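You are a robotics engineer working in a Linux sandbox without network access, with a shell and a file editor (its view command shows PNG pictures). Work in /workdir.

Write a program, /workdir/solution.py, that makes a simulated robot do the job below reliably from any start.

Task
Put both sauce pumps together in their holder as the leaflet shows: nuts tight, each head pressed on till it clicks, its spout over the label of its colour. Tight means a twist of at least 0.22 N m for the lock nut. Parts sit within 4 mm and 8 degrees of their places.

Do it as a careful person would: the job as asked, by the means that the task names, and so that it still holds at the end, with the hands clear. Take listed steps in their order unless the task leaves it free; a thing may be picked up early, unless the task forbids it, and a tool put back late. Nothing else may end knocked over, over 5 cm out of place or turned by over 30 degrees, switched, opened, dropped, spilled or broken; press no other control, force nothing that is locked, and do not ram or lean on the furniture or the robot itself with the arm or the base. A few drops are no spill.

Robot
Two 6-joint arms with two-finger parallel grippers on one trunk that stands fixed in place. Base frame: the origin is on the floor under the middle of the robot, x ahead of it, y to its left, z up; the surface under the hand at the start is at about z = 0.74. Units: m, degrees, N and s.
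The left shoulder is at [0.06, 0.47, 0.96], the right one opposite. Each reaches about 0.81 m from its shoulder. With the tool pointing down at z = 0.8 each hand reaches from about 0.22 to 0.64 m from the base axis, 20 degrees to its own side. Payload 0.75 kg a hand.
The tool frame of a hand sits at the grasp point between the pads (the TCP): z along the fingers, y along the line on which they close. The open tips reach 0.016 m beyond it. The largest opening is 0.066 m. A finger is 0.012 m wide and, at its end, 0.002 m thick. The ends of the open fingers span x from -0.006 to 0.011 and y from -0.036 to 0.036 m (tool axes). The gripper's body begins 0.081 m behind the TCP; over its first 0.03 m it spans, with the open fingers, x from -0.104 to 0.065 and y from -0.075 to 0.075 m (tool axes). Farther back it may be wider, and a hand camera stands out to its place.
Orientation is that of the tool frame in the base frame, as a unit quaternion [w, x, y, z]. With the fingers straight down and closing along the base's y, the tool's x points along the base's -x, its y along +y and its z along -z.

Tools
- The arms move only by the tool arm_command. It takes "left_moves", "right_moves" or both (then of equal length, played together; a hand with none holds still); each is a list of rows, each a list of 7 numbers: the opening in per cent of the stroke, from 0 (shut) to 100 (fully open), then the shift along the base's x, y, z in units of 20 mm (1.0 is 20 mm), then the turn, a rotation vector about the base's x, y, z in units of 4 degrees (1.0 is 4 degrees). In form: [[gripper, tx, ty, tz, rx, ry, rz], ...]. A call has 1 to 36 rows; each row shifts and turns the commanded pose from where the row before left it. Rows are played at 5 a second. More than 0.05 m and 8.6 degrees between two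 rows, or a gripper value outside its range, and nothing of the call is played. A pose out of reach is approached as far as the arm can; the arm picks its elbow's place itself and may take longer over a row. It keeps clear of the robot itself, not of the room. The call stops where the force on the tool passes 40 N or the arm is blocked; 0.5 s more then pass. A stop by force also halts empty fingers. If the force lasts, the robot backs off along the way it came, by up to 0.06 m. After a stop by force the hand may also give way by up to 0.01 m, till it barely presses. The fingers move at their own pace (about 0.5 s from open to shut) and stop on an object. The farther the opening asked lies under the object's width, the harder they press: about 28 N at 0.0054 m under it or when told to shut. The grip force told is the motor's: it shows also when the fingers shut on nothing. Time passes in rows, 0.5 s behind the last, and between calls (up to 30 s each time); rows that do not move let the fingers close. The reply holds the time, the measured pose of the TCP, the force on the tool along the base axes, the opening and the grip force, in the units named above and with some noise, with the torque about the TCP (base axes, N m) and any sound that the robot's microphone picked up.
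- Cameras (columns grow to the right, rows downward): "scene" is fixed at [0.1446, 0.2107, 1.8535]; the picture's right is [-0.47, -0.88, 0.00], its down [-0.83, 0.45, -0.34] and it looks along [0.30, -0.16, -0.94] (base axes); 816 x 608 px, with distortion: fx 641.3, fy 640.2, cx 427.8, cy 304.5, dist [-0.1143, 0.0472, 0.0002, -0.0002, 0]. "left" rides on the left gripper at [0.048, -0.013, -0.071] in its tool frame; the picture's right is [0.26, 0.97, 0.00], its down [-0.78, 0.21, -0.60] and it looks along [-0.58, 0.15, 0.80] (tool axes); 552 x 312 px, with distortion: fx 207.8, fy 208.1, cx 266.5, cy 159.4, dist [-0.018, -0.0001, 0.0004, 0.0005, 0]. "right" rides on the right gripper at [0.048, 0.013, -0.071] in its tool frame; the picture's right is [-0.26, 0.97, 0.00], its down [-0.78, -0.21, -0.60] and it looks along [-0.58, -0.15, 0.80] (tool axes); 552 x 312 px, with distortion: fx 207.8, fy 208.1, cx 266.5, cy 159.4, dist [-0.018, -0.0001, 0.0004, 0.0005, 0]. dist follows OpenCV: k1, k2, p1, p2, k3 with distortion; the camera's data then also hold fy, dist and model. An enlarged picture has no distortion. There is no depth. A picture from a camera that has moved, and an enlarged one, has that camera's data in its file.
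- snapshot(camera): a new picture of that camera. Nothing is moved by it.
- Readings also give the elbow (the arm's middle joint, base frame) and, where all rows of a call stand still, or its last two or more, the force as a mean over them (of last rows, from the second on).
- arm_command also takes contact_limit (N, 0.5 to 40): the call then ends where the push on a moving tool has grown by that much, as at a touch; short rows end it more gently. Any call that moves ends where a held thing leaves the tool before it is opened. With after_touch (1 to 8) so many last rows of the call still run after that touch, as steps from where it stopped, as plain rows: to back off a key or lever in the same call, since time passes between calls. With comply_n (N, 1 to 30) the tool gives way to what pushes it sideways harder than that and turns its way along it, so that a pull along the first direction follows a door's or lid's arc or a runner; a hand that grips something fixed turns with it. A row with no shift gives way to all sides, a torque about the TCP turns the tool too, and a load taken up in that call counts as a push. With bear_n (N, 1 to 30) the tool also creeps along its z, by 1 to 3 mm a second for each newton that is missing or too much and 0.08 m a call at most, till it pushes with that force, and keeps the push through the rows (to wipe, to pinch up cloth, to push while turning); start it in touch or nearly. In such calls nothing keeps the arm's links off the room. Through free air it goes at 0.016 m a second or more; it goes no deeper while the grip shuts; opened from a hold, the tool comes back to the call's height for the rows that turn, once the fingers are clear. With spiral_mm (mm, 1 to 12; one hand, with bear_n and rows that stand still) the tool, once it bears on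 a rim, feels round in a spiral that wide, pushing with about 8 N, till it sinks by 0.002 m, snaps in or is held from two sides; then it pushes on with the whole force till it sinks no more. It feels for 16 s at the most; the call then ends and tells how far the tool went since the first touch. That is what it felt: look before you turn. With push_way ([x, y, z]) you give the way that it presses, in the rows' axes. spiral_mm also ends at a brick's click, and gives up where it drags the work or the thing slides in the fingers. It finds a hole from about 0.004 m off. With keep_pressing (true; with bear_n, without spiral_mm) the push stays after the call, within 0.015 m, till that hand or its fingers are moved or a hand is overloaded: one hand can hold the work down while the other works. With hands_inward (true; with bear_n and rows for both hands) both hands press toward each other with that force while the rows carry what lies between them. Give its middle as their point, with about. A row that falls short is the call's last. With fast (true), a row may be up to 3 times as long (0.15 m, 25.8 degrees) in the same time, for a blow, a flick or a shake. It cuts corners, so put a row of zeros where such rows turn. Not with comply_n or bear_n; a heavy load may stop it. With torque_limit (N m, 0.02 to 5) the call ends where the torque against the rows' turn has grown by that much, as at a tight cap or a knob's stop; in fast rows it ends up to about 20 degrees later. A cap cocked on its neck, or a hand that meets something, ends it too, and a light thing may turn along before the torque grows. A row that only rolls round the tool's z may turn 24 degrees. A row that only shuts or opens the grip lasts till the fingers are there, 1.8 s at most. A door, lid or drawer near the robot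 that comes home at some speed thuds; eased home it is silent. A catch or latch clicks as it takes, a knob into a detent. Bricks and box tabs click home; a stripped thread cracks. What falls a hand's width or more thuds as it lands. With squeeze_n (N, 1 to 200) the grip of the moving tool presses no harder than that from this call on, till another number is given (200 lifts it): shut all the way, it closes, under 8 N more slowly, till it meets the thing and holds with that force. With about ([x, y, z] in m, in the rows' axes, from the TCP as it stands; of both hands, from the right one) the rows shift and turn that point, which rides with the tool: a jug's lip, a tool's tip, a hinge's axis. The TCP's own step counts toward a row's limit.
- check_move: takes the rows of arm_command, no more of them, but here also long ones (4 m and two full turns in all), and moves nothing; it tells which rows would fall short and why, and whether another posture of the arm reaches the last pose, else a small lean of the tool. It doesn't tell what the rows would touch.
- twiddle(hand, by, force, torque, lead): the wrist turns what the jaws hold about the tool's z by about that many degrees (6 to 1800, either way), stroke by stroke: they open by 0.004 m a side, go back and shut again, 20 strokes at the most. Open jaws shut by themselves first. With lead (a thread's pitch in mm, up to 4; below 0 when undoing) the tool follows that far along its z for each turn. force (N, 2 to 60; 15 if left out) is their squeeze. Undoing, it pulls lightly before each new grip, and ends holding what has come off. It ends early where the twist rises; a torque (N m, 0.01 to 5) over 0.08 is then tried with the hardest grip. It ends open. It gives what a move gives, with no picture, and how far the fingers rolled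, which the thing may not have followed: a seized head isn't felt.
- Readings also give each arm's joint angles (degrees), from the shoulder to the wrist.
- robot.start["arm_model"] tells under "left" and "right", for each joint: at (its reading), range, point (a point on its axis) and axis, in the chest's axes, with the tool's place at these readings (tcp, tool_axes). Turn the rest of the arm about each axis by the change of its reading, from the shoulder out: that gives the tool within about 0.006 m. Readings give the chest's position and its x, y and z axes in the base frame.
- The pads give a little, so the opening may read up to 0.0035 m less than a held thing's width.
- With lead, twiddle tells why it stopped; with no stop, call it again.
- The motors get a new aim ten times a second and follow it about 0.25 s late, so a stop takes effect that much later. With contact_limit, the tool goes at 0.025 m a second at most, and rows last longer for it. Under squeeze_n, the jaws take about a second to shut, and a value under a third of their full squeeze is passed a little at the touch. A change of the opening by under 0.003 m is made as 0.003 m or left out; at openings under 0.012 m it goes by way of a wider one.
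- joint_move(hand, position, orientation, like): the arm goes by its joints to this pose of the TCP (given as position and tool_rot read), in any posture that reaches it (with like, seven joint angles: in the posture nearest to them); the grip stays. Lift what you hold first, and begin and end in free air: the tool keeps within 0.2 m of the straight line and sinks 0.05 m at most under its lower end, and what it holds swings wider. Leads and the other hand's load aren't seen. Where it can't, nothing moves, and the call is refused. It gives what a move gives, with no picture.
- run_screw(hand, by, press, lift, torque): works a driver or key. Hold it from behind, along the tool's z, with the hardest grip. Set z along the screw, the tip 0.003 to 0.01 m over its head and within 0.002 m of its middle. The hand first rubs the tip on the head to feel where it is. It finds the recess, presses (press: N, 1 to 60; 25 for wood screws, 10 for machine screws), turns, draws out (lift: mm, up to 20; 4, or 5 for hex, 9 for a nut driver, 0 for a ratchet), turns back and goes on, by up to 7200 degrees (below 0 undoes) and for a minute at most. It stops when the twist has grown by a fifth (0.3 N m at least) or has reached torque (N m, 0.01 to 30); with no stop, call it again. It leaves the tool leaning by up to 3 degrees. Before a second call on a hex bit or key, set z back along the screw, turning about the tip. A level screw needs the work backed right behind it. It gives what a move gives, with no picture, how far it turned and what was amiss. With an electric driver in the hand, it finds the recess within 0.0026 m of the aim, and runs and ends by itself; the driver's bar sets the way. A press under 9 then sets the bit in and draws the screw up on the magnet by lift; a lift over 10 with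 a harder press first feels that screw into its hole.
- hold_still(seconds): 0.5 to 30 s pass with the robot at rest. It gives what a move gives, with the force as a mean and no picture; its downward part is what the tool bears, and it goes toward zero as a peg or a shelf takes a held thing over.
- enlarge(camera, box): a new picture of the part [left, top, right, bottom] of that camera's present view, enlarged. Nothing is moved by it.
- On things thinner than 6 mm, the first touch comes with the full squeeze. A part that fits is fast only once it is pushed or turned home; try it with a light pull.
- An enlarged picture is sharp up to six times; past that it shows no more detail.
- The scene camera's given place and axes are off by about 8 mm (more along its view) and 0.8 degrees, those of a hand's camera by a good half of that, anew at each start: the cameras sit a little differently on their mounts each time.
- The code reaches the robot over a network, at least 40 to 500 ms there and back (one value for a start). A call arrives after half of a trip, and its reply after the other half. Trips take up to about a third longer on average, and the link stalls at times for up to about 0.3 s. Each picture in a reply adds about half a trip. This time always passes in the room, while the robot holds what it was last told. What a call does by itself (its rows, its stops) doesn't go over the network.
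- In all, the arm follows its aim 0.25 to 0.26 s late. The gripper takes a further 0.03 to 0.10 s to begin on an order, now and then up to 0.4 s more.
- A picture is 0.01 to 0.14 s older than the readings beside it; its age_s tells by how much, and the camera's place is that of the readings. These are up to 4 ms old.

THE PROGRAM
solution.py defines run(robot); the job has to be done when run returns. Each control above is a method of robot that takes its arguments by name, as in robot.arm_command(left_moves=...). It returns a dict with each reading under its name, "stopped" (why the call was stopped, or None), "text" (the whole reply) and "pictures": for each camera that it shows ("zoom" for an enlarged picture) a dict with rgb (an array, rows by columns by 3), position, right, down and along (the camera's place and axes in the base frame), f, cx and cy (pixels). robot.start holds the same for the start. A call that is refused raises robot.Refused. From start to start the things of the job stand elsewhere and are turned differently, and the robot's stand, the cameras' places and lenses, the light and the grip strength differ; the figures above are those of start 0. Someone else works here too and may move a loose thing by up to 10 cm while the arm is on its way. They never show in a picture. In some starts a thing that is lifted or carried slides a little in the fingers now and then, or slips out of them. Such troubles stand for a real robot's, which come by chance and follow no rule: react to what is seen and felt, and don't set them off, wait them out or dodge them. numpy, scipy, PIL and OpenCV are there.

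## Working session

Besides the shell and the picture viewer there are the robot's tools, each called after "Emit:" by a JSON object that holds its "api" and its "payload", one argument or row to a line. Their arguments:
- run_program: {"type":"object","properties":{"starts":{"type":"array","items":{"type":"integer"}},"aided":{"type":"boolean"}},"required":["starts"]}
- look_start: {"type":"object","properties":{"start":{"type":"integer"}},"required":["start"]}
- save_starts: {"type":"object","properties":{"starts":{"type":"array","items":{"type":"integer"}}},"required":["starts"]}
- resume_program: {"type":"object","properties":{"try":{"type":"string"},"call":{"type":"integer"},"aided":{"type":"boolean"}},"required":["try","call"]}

Start 0 reads:
t: 0.0
left_position: [0.342, 0.0853, 0.9905]
left_tool_rot: [-0.004, 0.002, 1.0, 0.006]
left_force: [-0.3, 0.1, 0.5]
left_wrist_torque: [-0.02, 0.04, -0.01]
left_grip_width: 0.066
left_finger_force: 0.0
left_joint angles: [53.7, 24.9, 0.0, 68.3, 0.0, 87.7, 53.4]
left_elbow: [0.167, 0.3249, 1.207]
right_position: [0.339, -0.2435, 1.0952]
right_tool_rot: [-0.006, -0.002, 1.0, -0.004]
right_force: [-0.4, -0.4, 0.2]
right_wrist_torque: [-0.01, 0.02, 0.01]
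right_grip_width: 0.066
right_finger_force: 0.1
right_joint angles: [39.0, 1.0, 0.0, 82.1, 0.1, 97.8, 38.8]
right_elbow: [0.1097, -0.4289, 1.2589]
chest position: [0.0001, 0.0001, 0.9598]
chest axes: [[1.0, 0.0, 0.0], [0.0, 1.0, 0.0], [0.0, 0.0, 1.0]]
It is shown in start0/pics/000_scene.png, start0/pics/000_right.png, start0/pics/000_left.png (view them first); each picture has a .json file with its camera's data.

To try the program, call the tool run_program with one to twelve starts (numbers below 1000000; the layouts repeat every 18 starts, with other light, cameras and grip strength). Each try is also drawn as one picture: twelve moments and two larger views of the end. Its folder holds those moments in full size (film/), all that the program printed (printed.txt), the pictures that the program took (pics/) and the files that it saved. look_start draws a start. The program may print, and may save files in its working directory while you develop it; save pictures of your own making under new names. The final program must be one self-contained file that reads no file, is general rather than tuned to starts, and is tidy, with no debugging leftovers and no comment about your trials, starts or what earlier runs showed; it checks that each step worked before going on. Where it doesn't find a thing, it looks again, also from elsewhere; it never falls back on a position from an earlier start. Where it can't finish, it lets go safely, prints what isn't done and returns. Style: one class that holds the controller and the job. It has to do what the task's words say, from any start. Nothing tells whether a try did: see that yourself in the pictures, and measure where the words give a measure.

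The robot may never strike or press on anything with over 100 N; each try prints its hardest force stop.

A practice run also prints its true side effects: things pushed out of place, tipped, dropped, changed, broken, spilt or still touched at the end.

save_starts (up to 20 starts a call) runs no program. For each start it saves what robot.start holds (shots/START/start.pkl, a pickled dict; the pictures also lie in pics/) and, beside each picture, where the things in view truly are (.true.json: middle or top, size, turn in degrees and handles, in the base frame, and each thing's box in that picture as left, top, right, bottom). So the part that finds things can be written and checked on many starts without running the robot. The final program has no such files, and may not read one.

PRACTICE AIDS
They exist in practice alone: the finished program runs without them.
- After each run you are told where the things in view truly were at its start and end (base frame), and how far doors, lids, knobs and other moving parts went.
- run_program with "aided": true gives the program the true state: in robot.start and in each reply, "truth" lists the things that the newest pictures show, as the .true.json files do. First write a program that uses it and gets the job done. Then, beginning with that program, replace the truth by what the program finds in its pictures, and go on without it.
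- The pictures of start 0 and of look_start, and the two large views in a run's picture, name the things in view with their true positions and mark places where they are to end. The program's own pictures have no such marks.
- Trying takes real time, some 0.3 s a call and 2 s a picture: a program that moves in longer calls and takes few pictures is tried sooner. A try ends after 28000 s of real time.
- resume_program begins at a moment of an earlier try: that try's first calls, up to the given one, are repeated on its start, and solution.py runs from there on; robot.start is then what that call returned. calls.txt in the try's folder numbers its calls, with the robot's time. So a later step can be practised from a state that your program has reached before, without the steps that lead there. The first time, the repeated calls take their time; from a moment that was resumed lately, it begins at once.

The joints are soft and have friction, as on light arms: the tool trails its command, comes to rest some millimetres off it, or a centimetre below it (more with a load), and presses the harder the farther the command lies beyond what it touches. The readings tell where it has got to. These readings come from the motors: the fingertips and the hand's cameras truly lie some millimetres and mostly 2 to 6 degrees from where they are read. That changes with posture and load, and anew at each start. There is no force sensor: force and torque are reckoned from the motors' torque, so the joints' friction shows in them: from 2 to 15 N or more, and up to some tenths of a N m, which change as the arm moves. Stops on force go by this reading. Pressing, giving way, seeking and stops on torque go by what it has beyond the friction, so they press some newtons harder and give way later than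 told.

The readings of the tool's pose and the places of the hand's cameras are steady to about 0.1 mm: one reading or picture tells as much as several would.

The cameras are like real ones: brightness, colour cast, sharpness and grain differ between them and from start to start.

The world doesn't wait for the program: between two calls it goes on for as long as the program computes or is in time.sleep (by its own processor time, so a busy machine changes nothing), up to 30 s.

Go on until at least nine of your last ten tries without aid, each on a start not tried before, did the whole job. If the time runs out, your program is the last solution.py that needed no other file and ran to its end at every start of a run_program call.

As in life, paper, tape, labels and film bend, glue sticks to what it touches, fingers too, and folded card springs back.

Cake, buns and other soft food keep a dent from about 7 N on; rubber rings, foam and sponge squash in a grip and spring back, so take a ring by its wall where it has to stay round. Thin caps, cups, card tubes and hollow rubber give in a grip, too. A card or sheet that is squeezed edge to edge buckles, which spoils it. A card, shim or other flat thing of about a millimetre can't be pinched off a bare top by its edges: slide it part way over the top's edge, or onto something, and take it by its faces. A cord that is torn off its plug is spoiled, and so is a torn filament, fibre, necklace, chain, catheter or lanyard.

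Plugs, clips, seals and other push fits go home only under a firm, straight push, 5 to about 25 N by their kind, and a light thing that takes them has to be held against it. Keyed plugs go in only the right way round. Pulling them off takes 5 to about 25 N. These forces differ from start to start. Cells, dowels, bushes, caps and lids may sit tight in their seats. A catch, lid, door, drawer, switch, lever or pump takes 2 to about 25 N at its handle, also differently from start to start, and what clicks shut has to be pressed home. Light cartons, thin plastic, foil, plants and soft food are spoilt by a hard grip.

```bash
cd /workdir; ls -laR . | head -50; cat start0/pics/*.json; nproc; free -g; python3 -c "import cv2, scipy, numpy; print(cv2.__version__, scipy.__version__, numpy.__version__)"
```

```text
.:
total 16
drwxr-xr-x  4 agent agent 4096 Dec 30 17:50 .
drwxr-xr-x 22 root  root  4096 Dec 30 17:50 ..
drwxr-xr-x  2 agent agent 4096 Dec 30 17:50 pics
drwxr-xr-x  3 agent agent 4096 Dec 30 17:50 start0

./pics:
total 8
drwxr-xr-x 2 agent agent 4096 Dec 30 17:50 .
drwxr-xr-x 4 agent agent 4096 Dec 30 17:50 ..

./start0:
total 12
drwxr-xr-x 3 agent agent 4096 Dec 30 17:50 .
drwxr-xr-x 4 agent agent 4096 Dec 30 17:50 ..
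drwxr-xr-x 2 agent agent 4096 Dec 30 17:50 pics

./start0/pics:
total 1308
drwxr-xr-x 2 agent agent   4096 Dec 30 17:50 .
drwxr-xr-x 3 agent agent   4096 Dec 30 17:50 ..
-rw-r--r-- 1 agent agent    275 Jan  1  1970 000_left.json
-rw-r--r-- 1 agent agent 243388 Jan  1  1970 000_left.png
-rw-r--r-- 1 agent agent    278 Jan  1  1970 000_right.json
-rw-r--r-- 1 agent agent 257870 Jan  1  1970 000_right.png
-rw-r--r-- 1 agent agent    277 Jan  1  1970 000_scene.json
-rw-r--r-- 1 agent agent 813962 Jan  1  1970 000_scene.png
{"position": [0.2951, 0.072, 1.0612], "right": [-0.2515, 0.9677, 0.0152], "down": [0.7825, 0.1941, 0.5916], "along": [0.5695, 0.1607, -0.8061], "f": 207.8, "cx": 266.5, "cy": 159.4, "fy": 208.1, "dist": [-0.018, -0.0001, 0.0004, 0.0005, 0], "model": "radial", "age_s": 0.027}{"position": [0.2919, -0.2303, 1.166], "right": [0.2535, 0.9673, -0.0102], "down": [0.7843, -0.1994, 0.5875], "along": [0.5662, -0.1569, -0.8092], "f": 207.8, "cx": 266.5, "cy": 159.4, "fy": 208.1, "dist": [-0.018, -0.0001, 0.0004, 0.0005, 0], "model": "radial", "age_s": 0.029}{"position": [0.1446, 0.2107, 1.8535], "right": [-0.4734, -0.8809, 0.0], "down": [-0.8282, 0.445, -0.3407], "along": [0.3001, -0.1613, -0.9402], "f": 641.3, "cx": 427.8, "cy": 304.5, "fy": 640.2, "dist": [-0.1143, 0.0472, 0.0002, -0.0002, 0], "model": "radial", "age_s": 0.086}2
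               total        used        free      shared  buff/cache   available
Mem:               3           0           3           0           0           3
Swap:              0           0           0
4.12.0 1.16.1 2.3.5
```

View /workdir/start0/pics/000_scene.png

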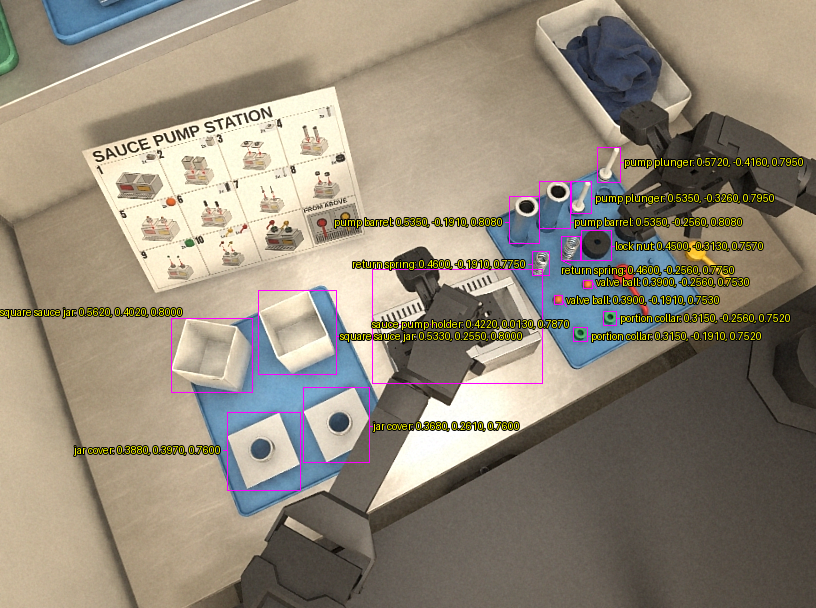

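View /workdir/start0/pics/000_right.png

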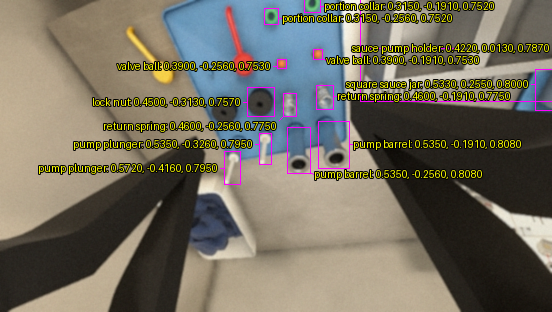

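View /workdir/start0/pics/000_left.png

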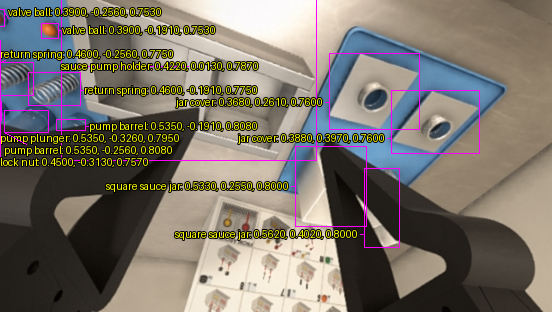

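```bash
cd /workdir; cat > solution.py <<'EOF'
import numpy as np, pickle
from PIL import Image
def run(robot):
    s = robot.start
    for k,v in s.items():
        if k!='pictures': print(k, v)
    for k,v in s['pictures'].items(): print(k, {a:b for a,b in v.items() if a!='rgb'})
    print([m for m in dir(robot) if not m.startswith('_')])
    boxes = [[80,80,370,300],[85,130,220,230],[200,90,345,195],[110,190,250,295],[230,150,370,255],[300,190,370,250],[480,140,720,380],[160,280,380,520]]
    for i,b in enumerate(boxes):
        r = robot.enlarge(camera='scene', box=b)
        p = r['pictures']['zoom']
        print({a:b for a,b in p.items() if a!='rgb'}, p['rgb'].shape)
        print(r['text'])
EOF
```

```text
(no output)
```

Emit:
{"api": "run_program", "payload": {
  "starts": [0],
  "aided": true
}}

```text
start 0: the program ran to its end; ended at 4 s after 8 calls; force stops 0; side effects: none; picture: runs/001_start0/film.png
truly, at the start (base frame, m): sauce pump holder middle [0.422, 0.013, 0.787], turned 85.0 degrees; square sauce jar middle [0.562, 0.402, 0.8], turned 143.0 degrees; jar cover middle [0.388, 0.397, 0.76], turned -92.0 degrees; pump barrel middle [0.535, -0.191, 0.808], turned -90.0 degrees; pump plunger middle [0.535, -0.326, 0.795], turned -90.0 degrees; return spring middle [0.46, -0.191, 0.775], turned -90.0 degrees; valve ball middle [0.39, -0.191, 0.753], turned -90.0 degrees; portion collar middle [0.315, -0.191, 0.752], turned -90.0 degrees; square sauce jar middle [0.533, 0.255, 0.8], turned -92.0 degrees; jar cover middle [0.368, 0.261, 0.76], turned 179.0 degrees; pump barrel middle [0.535, -0.256, 0.808], turned -90.0 degrees; pump plunger middle [0.572, -0.416, 0.795], turned -75.0 degrees; return spring middle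 [0.46, -0.256, 0.775], turned -90.0 degrees; valve ball middle [0.39, -0.256, 0.753], turned -90.0 degrees; portion collar middle [0.315, -0.256, 0.752], turned -90.0 degrees; lock nut middle [0.45, -0.313, 0.757], turned -90.0 degrees
truly, at the end (base frame, m): sauce pump holder middle [0.422, 0.013, 0.787], turned 85.0 degrees; square sauce jar middle [0.562, 0.402, 0.8], turned 143.0 degrees; jar cover middle [0.388, 0.397, 0.76], turned -92.0 degrees; pump barrel middle [0.535, -0.191, 0.808], turned -90.0 degrees; pump plunger middle [0.535, -0.326, 0.795], turned -90.0 degrees; return spring middle [0.46, -0.191, 0.775], turned -90.0 degrees; valve ball middle [0.39, -0.191, 0.753], turned -90.0 degrees; portion collar middle [0.315, -0.191, 0.752], turned -90.0 degrees; square sauce jar middle [0.533, 0.255, 0.8], turned -92.0 degrees; jar cover middle [0.368, 0.261, 0.76], turned 179.0 degrees; pump barrel middle [0.535, -0.256, 0.808], turned -90.0 degrees; pump plunger middle [0.572, -0.416, 0.795], turned -75.0 degrees; return spring middle [0.46, -0.256, 0.775], turned -90.0 degrees; valve ball middle [0.39, -0.256, 0.753], turned -90.0 degrees; portion collar middle [0.315, -0.256, 0.752], turned -90.0 degrees; lock nut middle [0.45, -0.313, 0.757], turned -90.0 degrees
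, 'fy': 208.1, 'dist': array([-0.018 , -0.0001,  0.0004,  0.0005,  0.    ]), 'model': 'radial', 'age_s': 0.027}
['Refused', 'start']
{'position': array([0.1446, 0.2107, 1.8535]), 'right': array([-0.4734, -0.8809,  0.    ]), 'down': array([-0.8282,  0.445 , -0.3407]), 'along': array([ 0.3001, -0.1613, -0.9402]), 'f': 1686.7, 'cx': 961.4, 'cy': 617.5, 'age_s': 0.096} (606, 816, 3)
2.63 times; it has an f, cx and cy of its own
{'position': array([0.1446, 0.2107, 1.8535]), 'right': array([-0.4734, -0.8809,  0.    ]), 'down': array([-0.8282,  0.445 , -0.3407]), 'along': array([ 0.3001, -0.1613, -0.9402]), 'f': 3598.8, 'cx': 1997.7, 'cy': 1024.3, 'age_s': 0.101} (606, 816, 3)
5.61 times; it has an f, cx and cy of its own
{'position': array([0.1446, 0.2107, 1.8535]), 'right': array([-0.4734, -0.8809,  0.    ]), 'down': array([-0.8282,  0.445 , -0.3407]), 'along': array([ 0.3001, -0.1613, -0.9402]), 'f': 3477.4, 'cx': 1267.3, 'cy': 1199.6, 'age_s': 0.096} (606, 816, 3)
5.42 times; it has an f, cx and cy of its own
{'position': array([0.1446, 0.2107, 1.8535]), 'right': array([-0.4734, -0.8809,  0.    ]), 'down': array([-0.8282,  0.445 , -0.3407]), 'along': array([ 0.3001, -0.1613, -0.9402]), 'f': 3533.8, 'cx': 1804.1, 'cy': 655.0, 'age_s': 0.121} (606, 816, 3)
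5.51 times; it has an f, cx and cy of its own
{'position': array([0.1446, 0.2107, 1.8535]), 'right': array([-0.4734, -0.8809,  0.    ]), 'down': array([-0.8282,  0.445 , -0.3407]), 'along': array([ 0.3001, -0.1613, -0.9402]), 'f': 3604.7, 'cx': 1135.9, 'cy': 884.8, 'age_s': 0.116} (606, 816, 3)
5.62 times; it has an f, cx and cy of its own
{'position': array([0.1446, 0.2107, 1.8535]), 'right': array([-0.4734, -0.8809,  0.    ]), 'down': array([-0.8282,  0.445 , -0.3407]), 'along': array([ 0.3001, -0.1613, -0.9402]), 'f': 6367.4, 'cx': 1334.9, 'cy': 1148.4, 'age_s': 0.101} (606, 816, 3)
9.93 times; it has an f, cx and cy of its own
{'position': array([0.1446, 0.2107, 1.8535]), 'right': array([-0.4734, -0.8809,  0.    ]), 'down': array([-0.8282,  0.445 , -0.3407]), 'along': array([ 0.3001, -0.1613, -0.9402]), 'f': 1570.6, 'cx': -24.9, 'cy': 415.8, 'age_s': 0.106} (606, 816, 3)
2.45 times; it has an f, cx and cy of its own
{'position': array([0.1446, 0.2107, 1.8535]), 'right': array([-0.4734, -0.8809,  0.    ]), 'down': array([-0.8282,  0.445 , -0.3407]), 'along': array([ 0.3001, -0.1613, -0.9402]), 'f': 1569.0, 'cx': 804.2, 'cy': 61.1, 'age_s': 0.091} (606, 816, 3)
2.45 times; it has an f, cx and cy of its own
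```

Emit:
{"api": "save_starts", "payload": {
  "starts": [0,1,2,3,4,5,6,7,8,9,10,11,12,13,14,15,16,17]
}}

```text
shots/0: start.pkl, pics/000_scene.true.json, pics/000_right.true.json, pics/000_left.true.json
shots/1: start.pkl, pics/000_scene.true.json, pics/000_right.true.json, pics/000_left.true.json
shots/2: start.pkl, pics/000_scene.true.json, pics/000_right.true.json, pics/000_left.true.json
shots/3: start.pkl, pics/000_scene.true.json, pics/000_right.true.json, pics/000_left.true.json
shots/4: start.pkl, pics/000_scene.true.json, pics/000_right.true.json, pics/000_left.true.json
shots/5: start.pkl, pics/000_scene.true.json, pics/000_right.true.json, pics/000_left.true.json
shots/6: start.pkl, pics/000_scene.true.json, pics/000_right.true.json, pics/000_left.true.json
shots/7: start.pkl, pics/000_scene.true.json, pics/000_right.true.json, pics/000_left.true.json
shots/8: start.pkl, pics/000_scene.true.json, pics/000_right.true.json, pics/000_left.true.json
shots/9: start.pkl, pics/000_scene.true.json, pics/000_right.true.json, pics/000_left.true.json
shots/10: start.pkl, pics/000_scene.true.json, pics/000_right.true.json, pics/000_left.true.json
shots/11: start.pkl, pics/000_scene.true.json, pics/000_right.true.json, pics/000_left.true.json
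shots/12: start.pkl, pics/000_scene.true.json, pics/000_right.true.json, pics/000_left.true.json
shots/13: start.pkl, pics/000_scene.true.json, pics/000_right.true.json, pics/000_left.true.json
shots/14: start.pkl, pics/000_scene.true.json, pics/000_right.true.json, pics/000_left.true.json
shots/15: start.pkl, pics/000_scene.true.json, pics/000_right.true.json, pics/000_left.true.json
shots/16: start.pkl, pics/000_scene.true.json, pics/000_right.true.json, pics/000_left.true.json
shots/17: start.pkl, pics/000_scene.true.json, pics/000_right.true.json, pics/000_left.true.json
```

```bash
cd /workdir; ls -R runs/001_start0; cat runs/001_start0/printed.txt | head -60; cat runs/001_start0/calls.txt
```

```text
runs/001_start0:
calls.txt
film
film.png
pics
printed.txt
solution.py

runs/001_start0/film:
00_0s.png
01_0s.png
02_0s.png
03_0s.png
04_0s.png
05_0s.png
06_4s.png
07_4s.png
08_4s.png
09_4s.png
10_4s.png
11_4s.png

runs/001_start0/pics:
000_left.json
000_left.png
000_right.json
000_right.png
000_scene.json
000_scene.png
001_zoom.json
001_zoom.png
002_zoom.json
002_zoom.png
003_zoom.json
003_zoom.png
004_zoom.json
004_zoom.png
005_zoom.json
005_zoom.png
006_zoom.json
006_zoom.png
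007_zoom.json
007_zoom.png
008_zoom.json
008_zoom.png
stopped None
text t: 0.0
left_position: [0.342, 0.0853, 0.9905]
left_tool_rot: [-0.004, 0.002, 1.0, 0.006]
left_force: [-0.3, 0.1, 0.5]
left_wrist_torque: [-0.02, 0.04, -0.01]
left_grip_width: 0.066
left_finger_force: 0.0
left_joint angles: [53.7, 24.9, 0.0, 68.3, 0.0, 87.7, 53.4]
left_elbow: [0.167, 0.3249, 1.207]
right_position: [0.339, -0.2435, 1.0952]
right_tool_rot: [-0.006, -0.002, 1.0, -0.004]
right_force: [-0.4, -0.4, 0.2]
right_wrist_torque: [-0.01, 0.02, 0.01]
right_grip_width: 0.066
right_finger_force: 0.1
right_joint angles: [39.0, 1.0, 0.0, 82.1, 0.1, 97.8, 38.8]
right_elbow: [0.1097, -0.4289, 1.2589]
chest position: [0.0001, 0.0001, 0.9598]
chest axes: [[1.0, 0.0, 0.0], [0.0, 1.0, 0.0], [0.0, 0.0, 1.0]]
t 0.0
left_position [0.342, 0.0853, 0.9905]
left_tool_rot [-0.004, 0.002, 1.0, 0.006]
left_force [-0.3, 0.1, 0.5]
left_wrist_torque [-0.02, 0.04, -0.01]
left_grip_width 0.066
left_finger_force 0.0
left_joint angles [53.7, 24.9, 0.0, 68.3, 0.0, 87.7, 53.4]
left_elbow [0.167, 0.3249, 1.207]
right_position [0.339, -0.2435, 1.0952]
right_tool_rot [-0.006, -0.002, 1.0, -0.004]
right_force [-0.4, -0.4, 0.2]
right_wrist_torque [-0.01, 0.02, 0.01]
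right_grip_width 0.066
right_finger_force 0.1
right_joint angles [39.0, 1.0, 0.0, 82.1, 0.1, 97.8, 38.8]
right_elbow [0.1097, -0.4289, 1.2589]
chest position [0.0001, 0.0001, 0.9598]
chest axes [[1.0, 0.0, 0.0], [0.0, 1.0, 0.0], [0.0, 0.0, 1.0]]
truth [{'name': 'sauce pump holder', 'centre': [0.422, 0.013, 0.787], 'size': [0.244, 0.177, 0.095], 'yaw': 85.0, 'tilt': 0, 'foot_top_z': [0.74, 0.835]}, {'name': 'square sauce jar', 'centre': [0.562, 0.402, 0.8], 'size': [0.091, 0.091, 0.11], 'yaw': 143.0, 'tilt': 0, 'foot_top_z': [0.745, 0.855]}, {'name': 'jar cover', 'centre': [0.388, 0.397, 0.76], 'size': [0.097, 0.097, 0.031], 'yaw': -92.0, 'tilt': 0, 'foot_top_z': [0.745, 0.776]}, {'name': 'pump barrel', 'centre': [0.535, -0.191, 0.808], 'size': [0.041, 0.041, 0.126], 'yaw': -90.0, 'tilt': 0, 'foot_top_z': [0.745, 0.871]}, {'name': 'pump plunger', 'centre': [0.535, -0.326, 0.795], 'size': [0.025, 0.025, 0.1], 'yaw': -90.0, 'tilt': 0, 'foot_top_z': [0.745, 0.845]}, {'name': 'return spring', 'centre': [0.46, -0.191, 0.775], 'size': [0.024, 0.024, 0.06], 'yaw': -90.0, 'tilt': 0, 'foot_top_z': [0.745, 0.805]}, {'name': 'valve ball', 'centre': [0.39, -0.191, 0.753], 'size': [0.016, 0.016, 0.016], 'yaw': -90.0, 'tilt': 0, 'foot_top_z': [0.745, 0.761]}, {'name': 'portion collar', 'centre': [0.315, -0.191, 0.752], 'size': [0.022, 0.022, 0.014], 'yaw': -90.0, 'tilt': 0, 'foot_top_z': [0.745, 0.759]}, {'name': 'square sauce jar', 'centre': [0.533, 0.255, 0.8], 'size': [0.091, 0.091, 0.11], 'yaw': -92.0, 'tilt': 0, 'foot_top_z': [0.745, 0.855]}, {'name': 'jar cover', 'centre': [0.368, 0.261, 0.76], 'size': [0.097, 0.097, 0.031], 'yaw': 179.0, 'tilt': 0, 'foot_top_z': [0.745, 0.776]}, {'name': 'pump barrel', 'centre': [0.535, -0.256, 0.808], 'size': [0.041, 0.041, 0.126], 'yaw': -90.0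, 'tilt': 0, 'foot_top_z': [0.745, 0.871]}, {'name': 'pump plunger', 'centre': [0.572, -0.416, 0.795], 'size': [0.025, 0.025, 0.1], 'yaw': -75.0, 'tilt': 0, 'foot_top_z': [0.745, 0.845]}, {'name': 'return spring', 'centre': [0.46, -0.256, 0.775], 'size': [0.024, 0.024, 0.06], 'yaw': -90.0, 'tilt': 0, 'foot_top_z': [0.745, 0.805]}, {'name': 'valve ball', 'centre': [0.39, -0.256, 0.753], 'size': [0.016, 0.016, 0.016], 'yaw': -90.0, 'tilt': 0, 'foot_top_z': [0.745, 0.761]}, {'name': 'portion collar', 'centre': [0.315, -0.256, 0.752], 'size': [0.022, 0.022, 0.014], 'yaw': -90.0, 'tilt': 0, 'foot_top_z': [0.745, 0.759]}, {'name': 'lock nut', 'centre': [0.45, -0.313, 0.757], 'size': [0.052, 0.052, 0.025], 'yaw': -90.0, 'tilt': 0, 'foot_top_z': [0.745, 0.77]}]
arm_model {'left': {'at': [53.73, 24.91, 0.0, 68.3, 0.05, 87.67, 53.44], 'range': [[-175.0, 175.0], [-104.0, 70.0], [0.0, 0.0], [2.0, 178.0], [-175.0, 175.0], [-105.0, 126.0], [-175.0, 175.0]], 'point': [[0.06, 0.47, -0.048], [0.06, 0.47, 0.0], [0.06, 0.47, 0.0], [0.1667, 0.3246, 0.247], [0.2848, 0.1636, 0.2358], [0.3439, 0.0831, 0.2302], [0.3428, 0.0843, 0.1255]], 'axis': [[0.0, 0.0, -1.0], [0.8063, 0.5915, 0.0], [0.0, 0.0, 0.0], [0.8063, 0.5915, 0.0], [-0.5906, 0.805, 0.0559], [0.8063, 0.5916, -0.0008], [0.0097, -0.0119, 0.9999]], 'slides': [False, False, False, False, False, False, False], 'tcp': [0.342, 0.0854, 0.0305], 'tool_axes': [[-1.0, 0.0043, 0.009], [0.0044, 0.9999, 0.0118], [-0.0089, 0.0119, -0.9999]]}, 'right': {'at': [39.0, 0.97, 0.0, 82.13, 0.12, 97.78, 38.8], 'range': [[-175.0, 175.0], [-104.0, 70.0], [0.0, 0.0], [2.0, 178.0], [-175.0, 175.0], [-105.0, 126.0], [-175.0, 175.0]], 'point': [[0.06, -0.47, -0.0481], [0.06, -0.47, 0.0], [0.06, -0.47, 0.0], [0.1102, -0.4293, 0.2989], [0.2645, -0.3043, 0.323], [0.3417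, -0.2419, 0.335], [0.3403, -0.2427, 0.2302]], 'axis': [[0.0, 0.0, 1.0], [-0.6294, 0.7771, 0.0], [0.0, 0.0, 0.0], [-0.6294, 0.7771, 0.0], [0.7715, 0.6248, 0.1201], [-0.6296, 0.7769, 0.0021], [-0.0133, -0.0081, -0.9999]], 'slides': [False, False, False, False, False, False, False], 'tcp': [0.3391, -0.2435, 0.1352], 'tool_axes': [[-0.9999, -0.003, 0.0125], [-0.0031, 1.0, -0.0081], [-0.0125, -0.0081, -0.9999]]}}
scene {'position': array([0.1446, 0.2107, 1.8535]), 'right': array([-0.4734, -0.8809,  0.    ]), 'down': array([-0.8282,  0.445 , -0.3407]), 'along': array([ 0.3001, -0.1613, -0.9402]), 'f': 641.3, 'cx': 427.8, 'cy': 304.5, 'fy': 640.2, 'dist': array([-0.1143,  0.0472,  0.0002, -0.0002,  0.    ]), 'model': 'radial', 'age_s': 0.086}
right {'position': array([ 0.2919, -0.2303,  1.166 ]), 'right': array([ 0.2535,  0.9673, -0.0102]), 'down': array([ 0.7843, -0.1994,  0.5875]), 'along': array([ 0.5662, -0.1569, -0.8092]), 'f': 207.8, 'cx': 266.5, 'cy': 159.4, 'fy': 208.1, 'dist': array([-0.018 , -0.0001,  0.0004,  0.0005,  0.    ]), 'model': 'radial', 'age_s': 0.029}
left {'position': array([0.2951, 0.072 , 1.0612]), 'right': array([-0.2515,  0.9677,  0.0152]), 'down': array([0.7825, 0.1941, 0.5916]), 'along': array([ 0.5695,  0.1607, -0.8061]), 'f': 207.8, 'cx': 266.5, 'cy': 159.4, 'fy': 208.1, 'dist': array([-0.018 , -0.0001,  0.0004,  0.0005,  0.    ]), 'model': 'radial', 'age_s': 0.027}
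['Refused', 'start']
{'position': array([0.1446, 0.2107, 1.8535]), 'right': array([-0.4734, -0.8809,  0.    ]), 'down': array([-0.8282,  0.445 , -0.3407]), 'along': array([ 0.3001, -0.1613, -0.9402]), 'f': 1686.7, 'cx': 961.4, 'cy': 617.5, 'age_s': 0.096} (606, 816, 3)
2.63 times; it has an f, cx and cy of its own
{'position': array([0.1446, 0.2107, 1.8535]), 'right': array([-0.4734, -0.8809,  0.    ]), 'down': array([-0.8282,  0.445 , -0.3407]), 'along': array([ 0.3001, -0.1613, -0.9402]), 'f': 3598.8, 'cx': 1997.7, 'cy': 1024.3, 'age_s': 0.101} (606, 816, 3)
5.61 times; it has an f, cx and cy of its own
{'position': array([0.1446, 0.2107, 1.8535]), 'right': array([-0.4734, -0.8809,  0.    ]), 'down': array([-0.8282,  0.445 , -0.3407]), 'along': array([ 0.3001, -0.1613, -0.9402]), 'f': 3477.4, 'cx': 1267.3, 'cy': 1199.6, 'age_s': 0.096} (606, 816, 3)
5.42 times; it has an f, cx and cy of its own
{'position': array([0.1446, 0.2107, 1.8535]), 'right': array([-0.4734, -0.8809,  0.    ]), 'down': array([-0.8282,  0.445 , -0.3407]), 'along': array([ 0.3001, -0.1613, -0.9402]), 'f': 3533.8, 'cx': 1804.1, 'cy': 655.0, 'age_s': 0.121} (606, 816, 3)
5.51 times; it has an f, cx and cy of its own
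{'position': array([0.1446, 0.2107, 1.8535]), 'right': array([-0.4734, -0.8809,  0.    ]), 'down': array([-0.8282,  0.445 , -0.3407]), 'along': array([ 0.3001, -0.1613, -0.9402]), 'f': 3604.7, 'cx': 1135.9, 'cy': 884.8, 'age_s': 0.116} (606, 816, 3)
5.62 times; it has an f, cx and cy of its own
{'position': array([0.1446, 0.2107, 1.8535]), 'right': array([-0.4734, -0.8809,  0.    ]), 'down': array([-0.8282,  0.445 , -0.3407]), 'along': array([ 0.3001, -0.1613, -0.9402]), 'f': 6367.4, 'cx': 1334.9, 'cy': 1148.4, 'age_s': 0.101} (606, 816, 3)
9.93 times; it has an f, cx and cy of its own
{'position': array([0.1446, 0.2107, 1.8535]), 'right': array([-0.4734, -0.8809,  0.    ]), 'down': array([-0.8282,  0.445 , -0.3407]), 'along': array([ 0.3001, -0.1613, -0.9402]), 'f': 1570.6, 'cx': -24.9, 'cy': 415.8, 'age_s': 0.106} (606, 816, 3)
2.45 times; it has an f, cx and cy of its own
{'position': array([0.1446, 0.2107, 1.8535]), 'right': array([-0.4734, -0.8809,  0.    ]), 'down': array([-0.8282,  0.445 , -0.3407]), 'along': array([ 0.3001, -0.1613, -0.9402]), 'f': 1569.0, 'cx': 804.2, 'cy': 61.1, 'age_s': 0.091} (606, 816, 3)
1 0.2 s enlarge
2 0.7 s enlarge
3 1.1 s enlarge
4 1.6 s enlarge
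5 2.1 s enlarge
6 2.5 s enlarge
7 3.0 s enlarge
8 3.5 s enlarge
```

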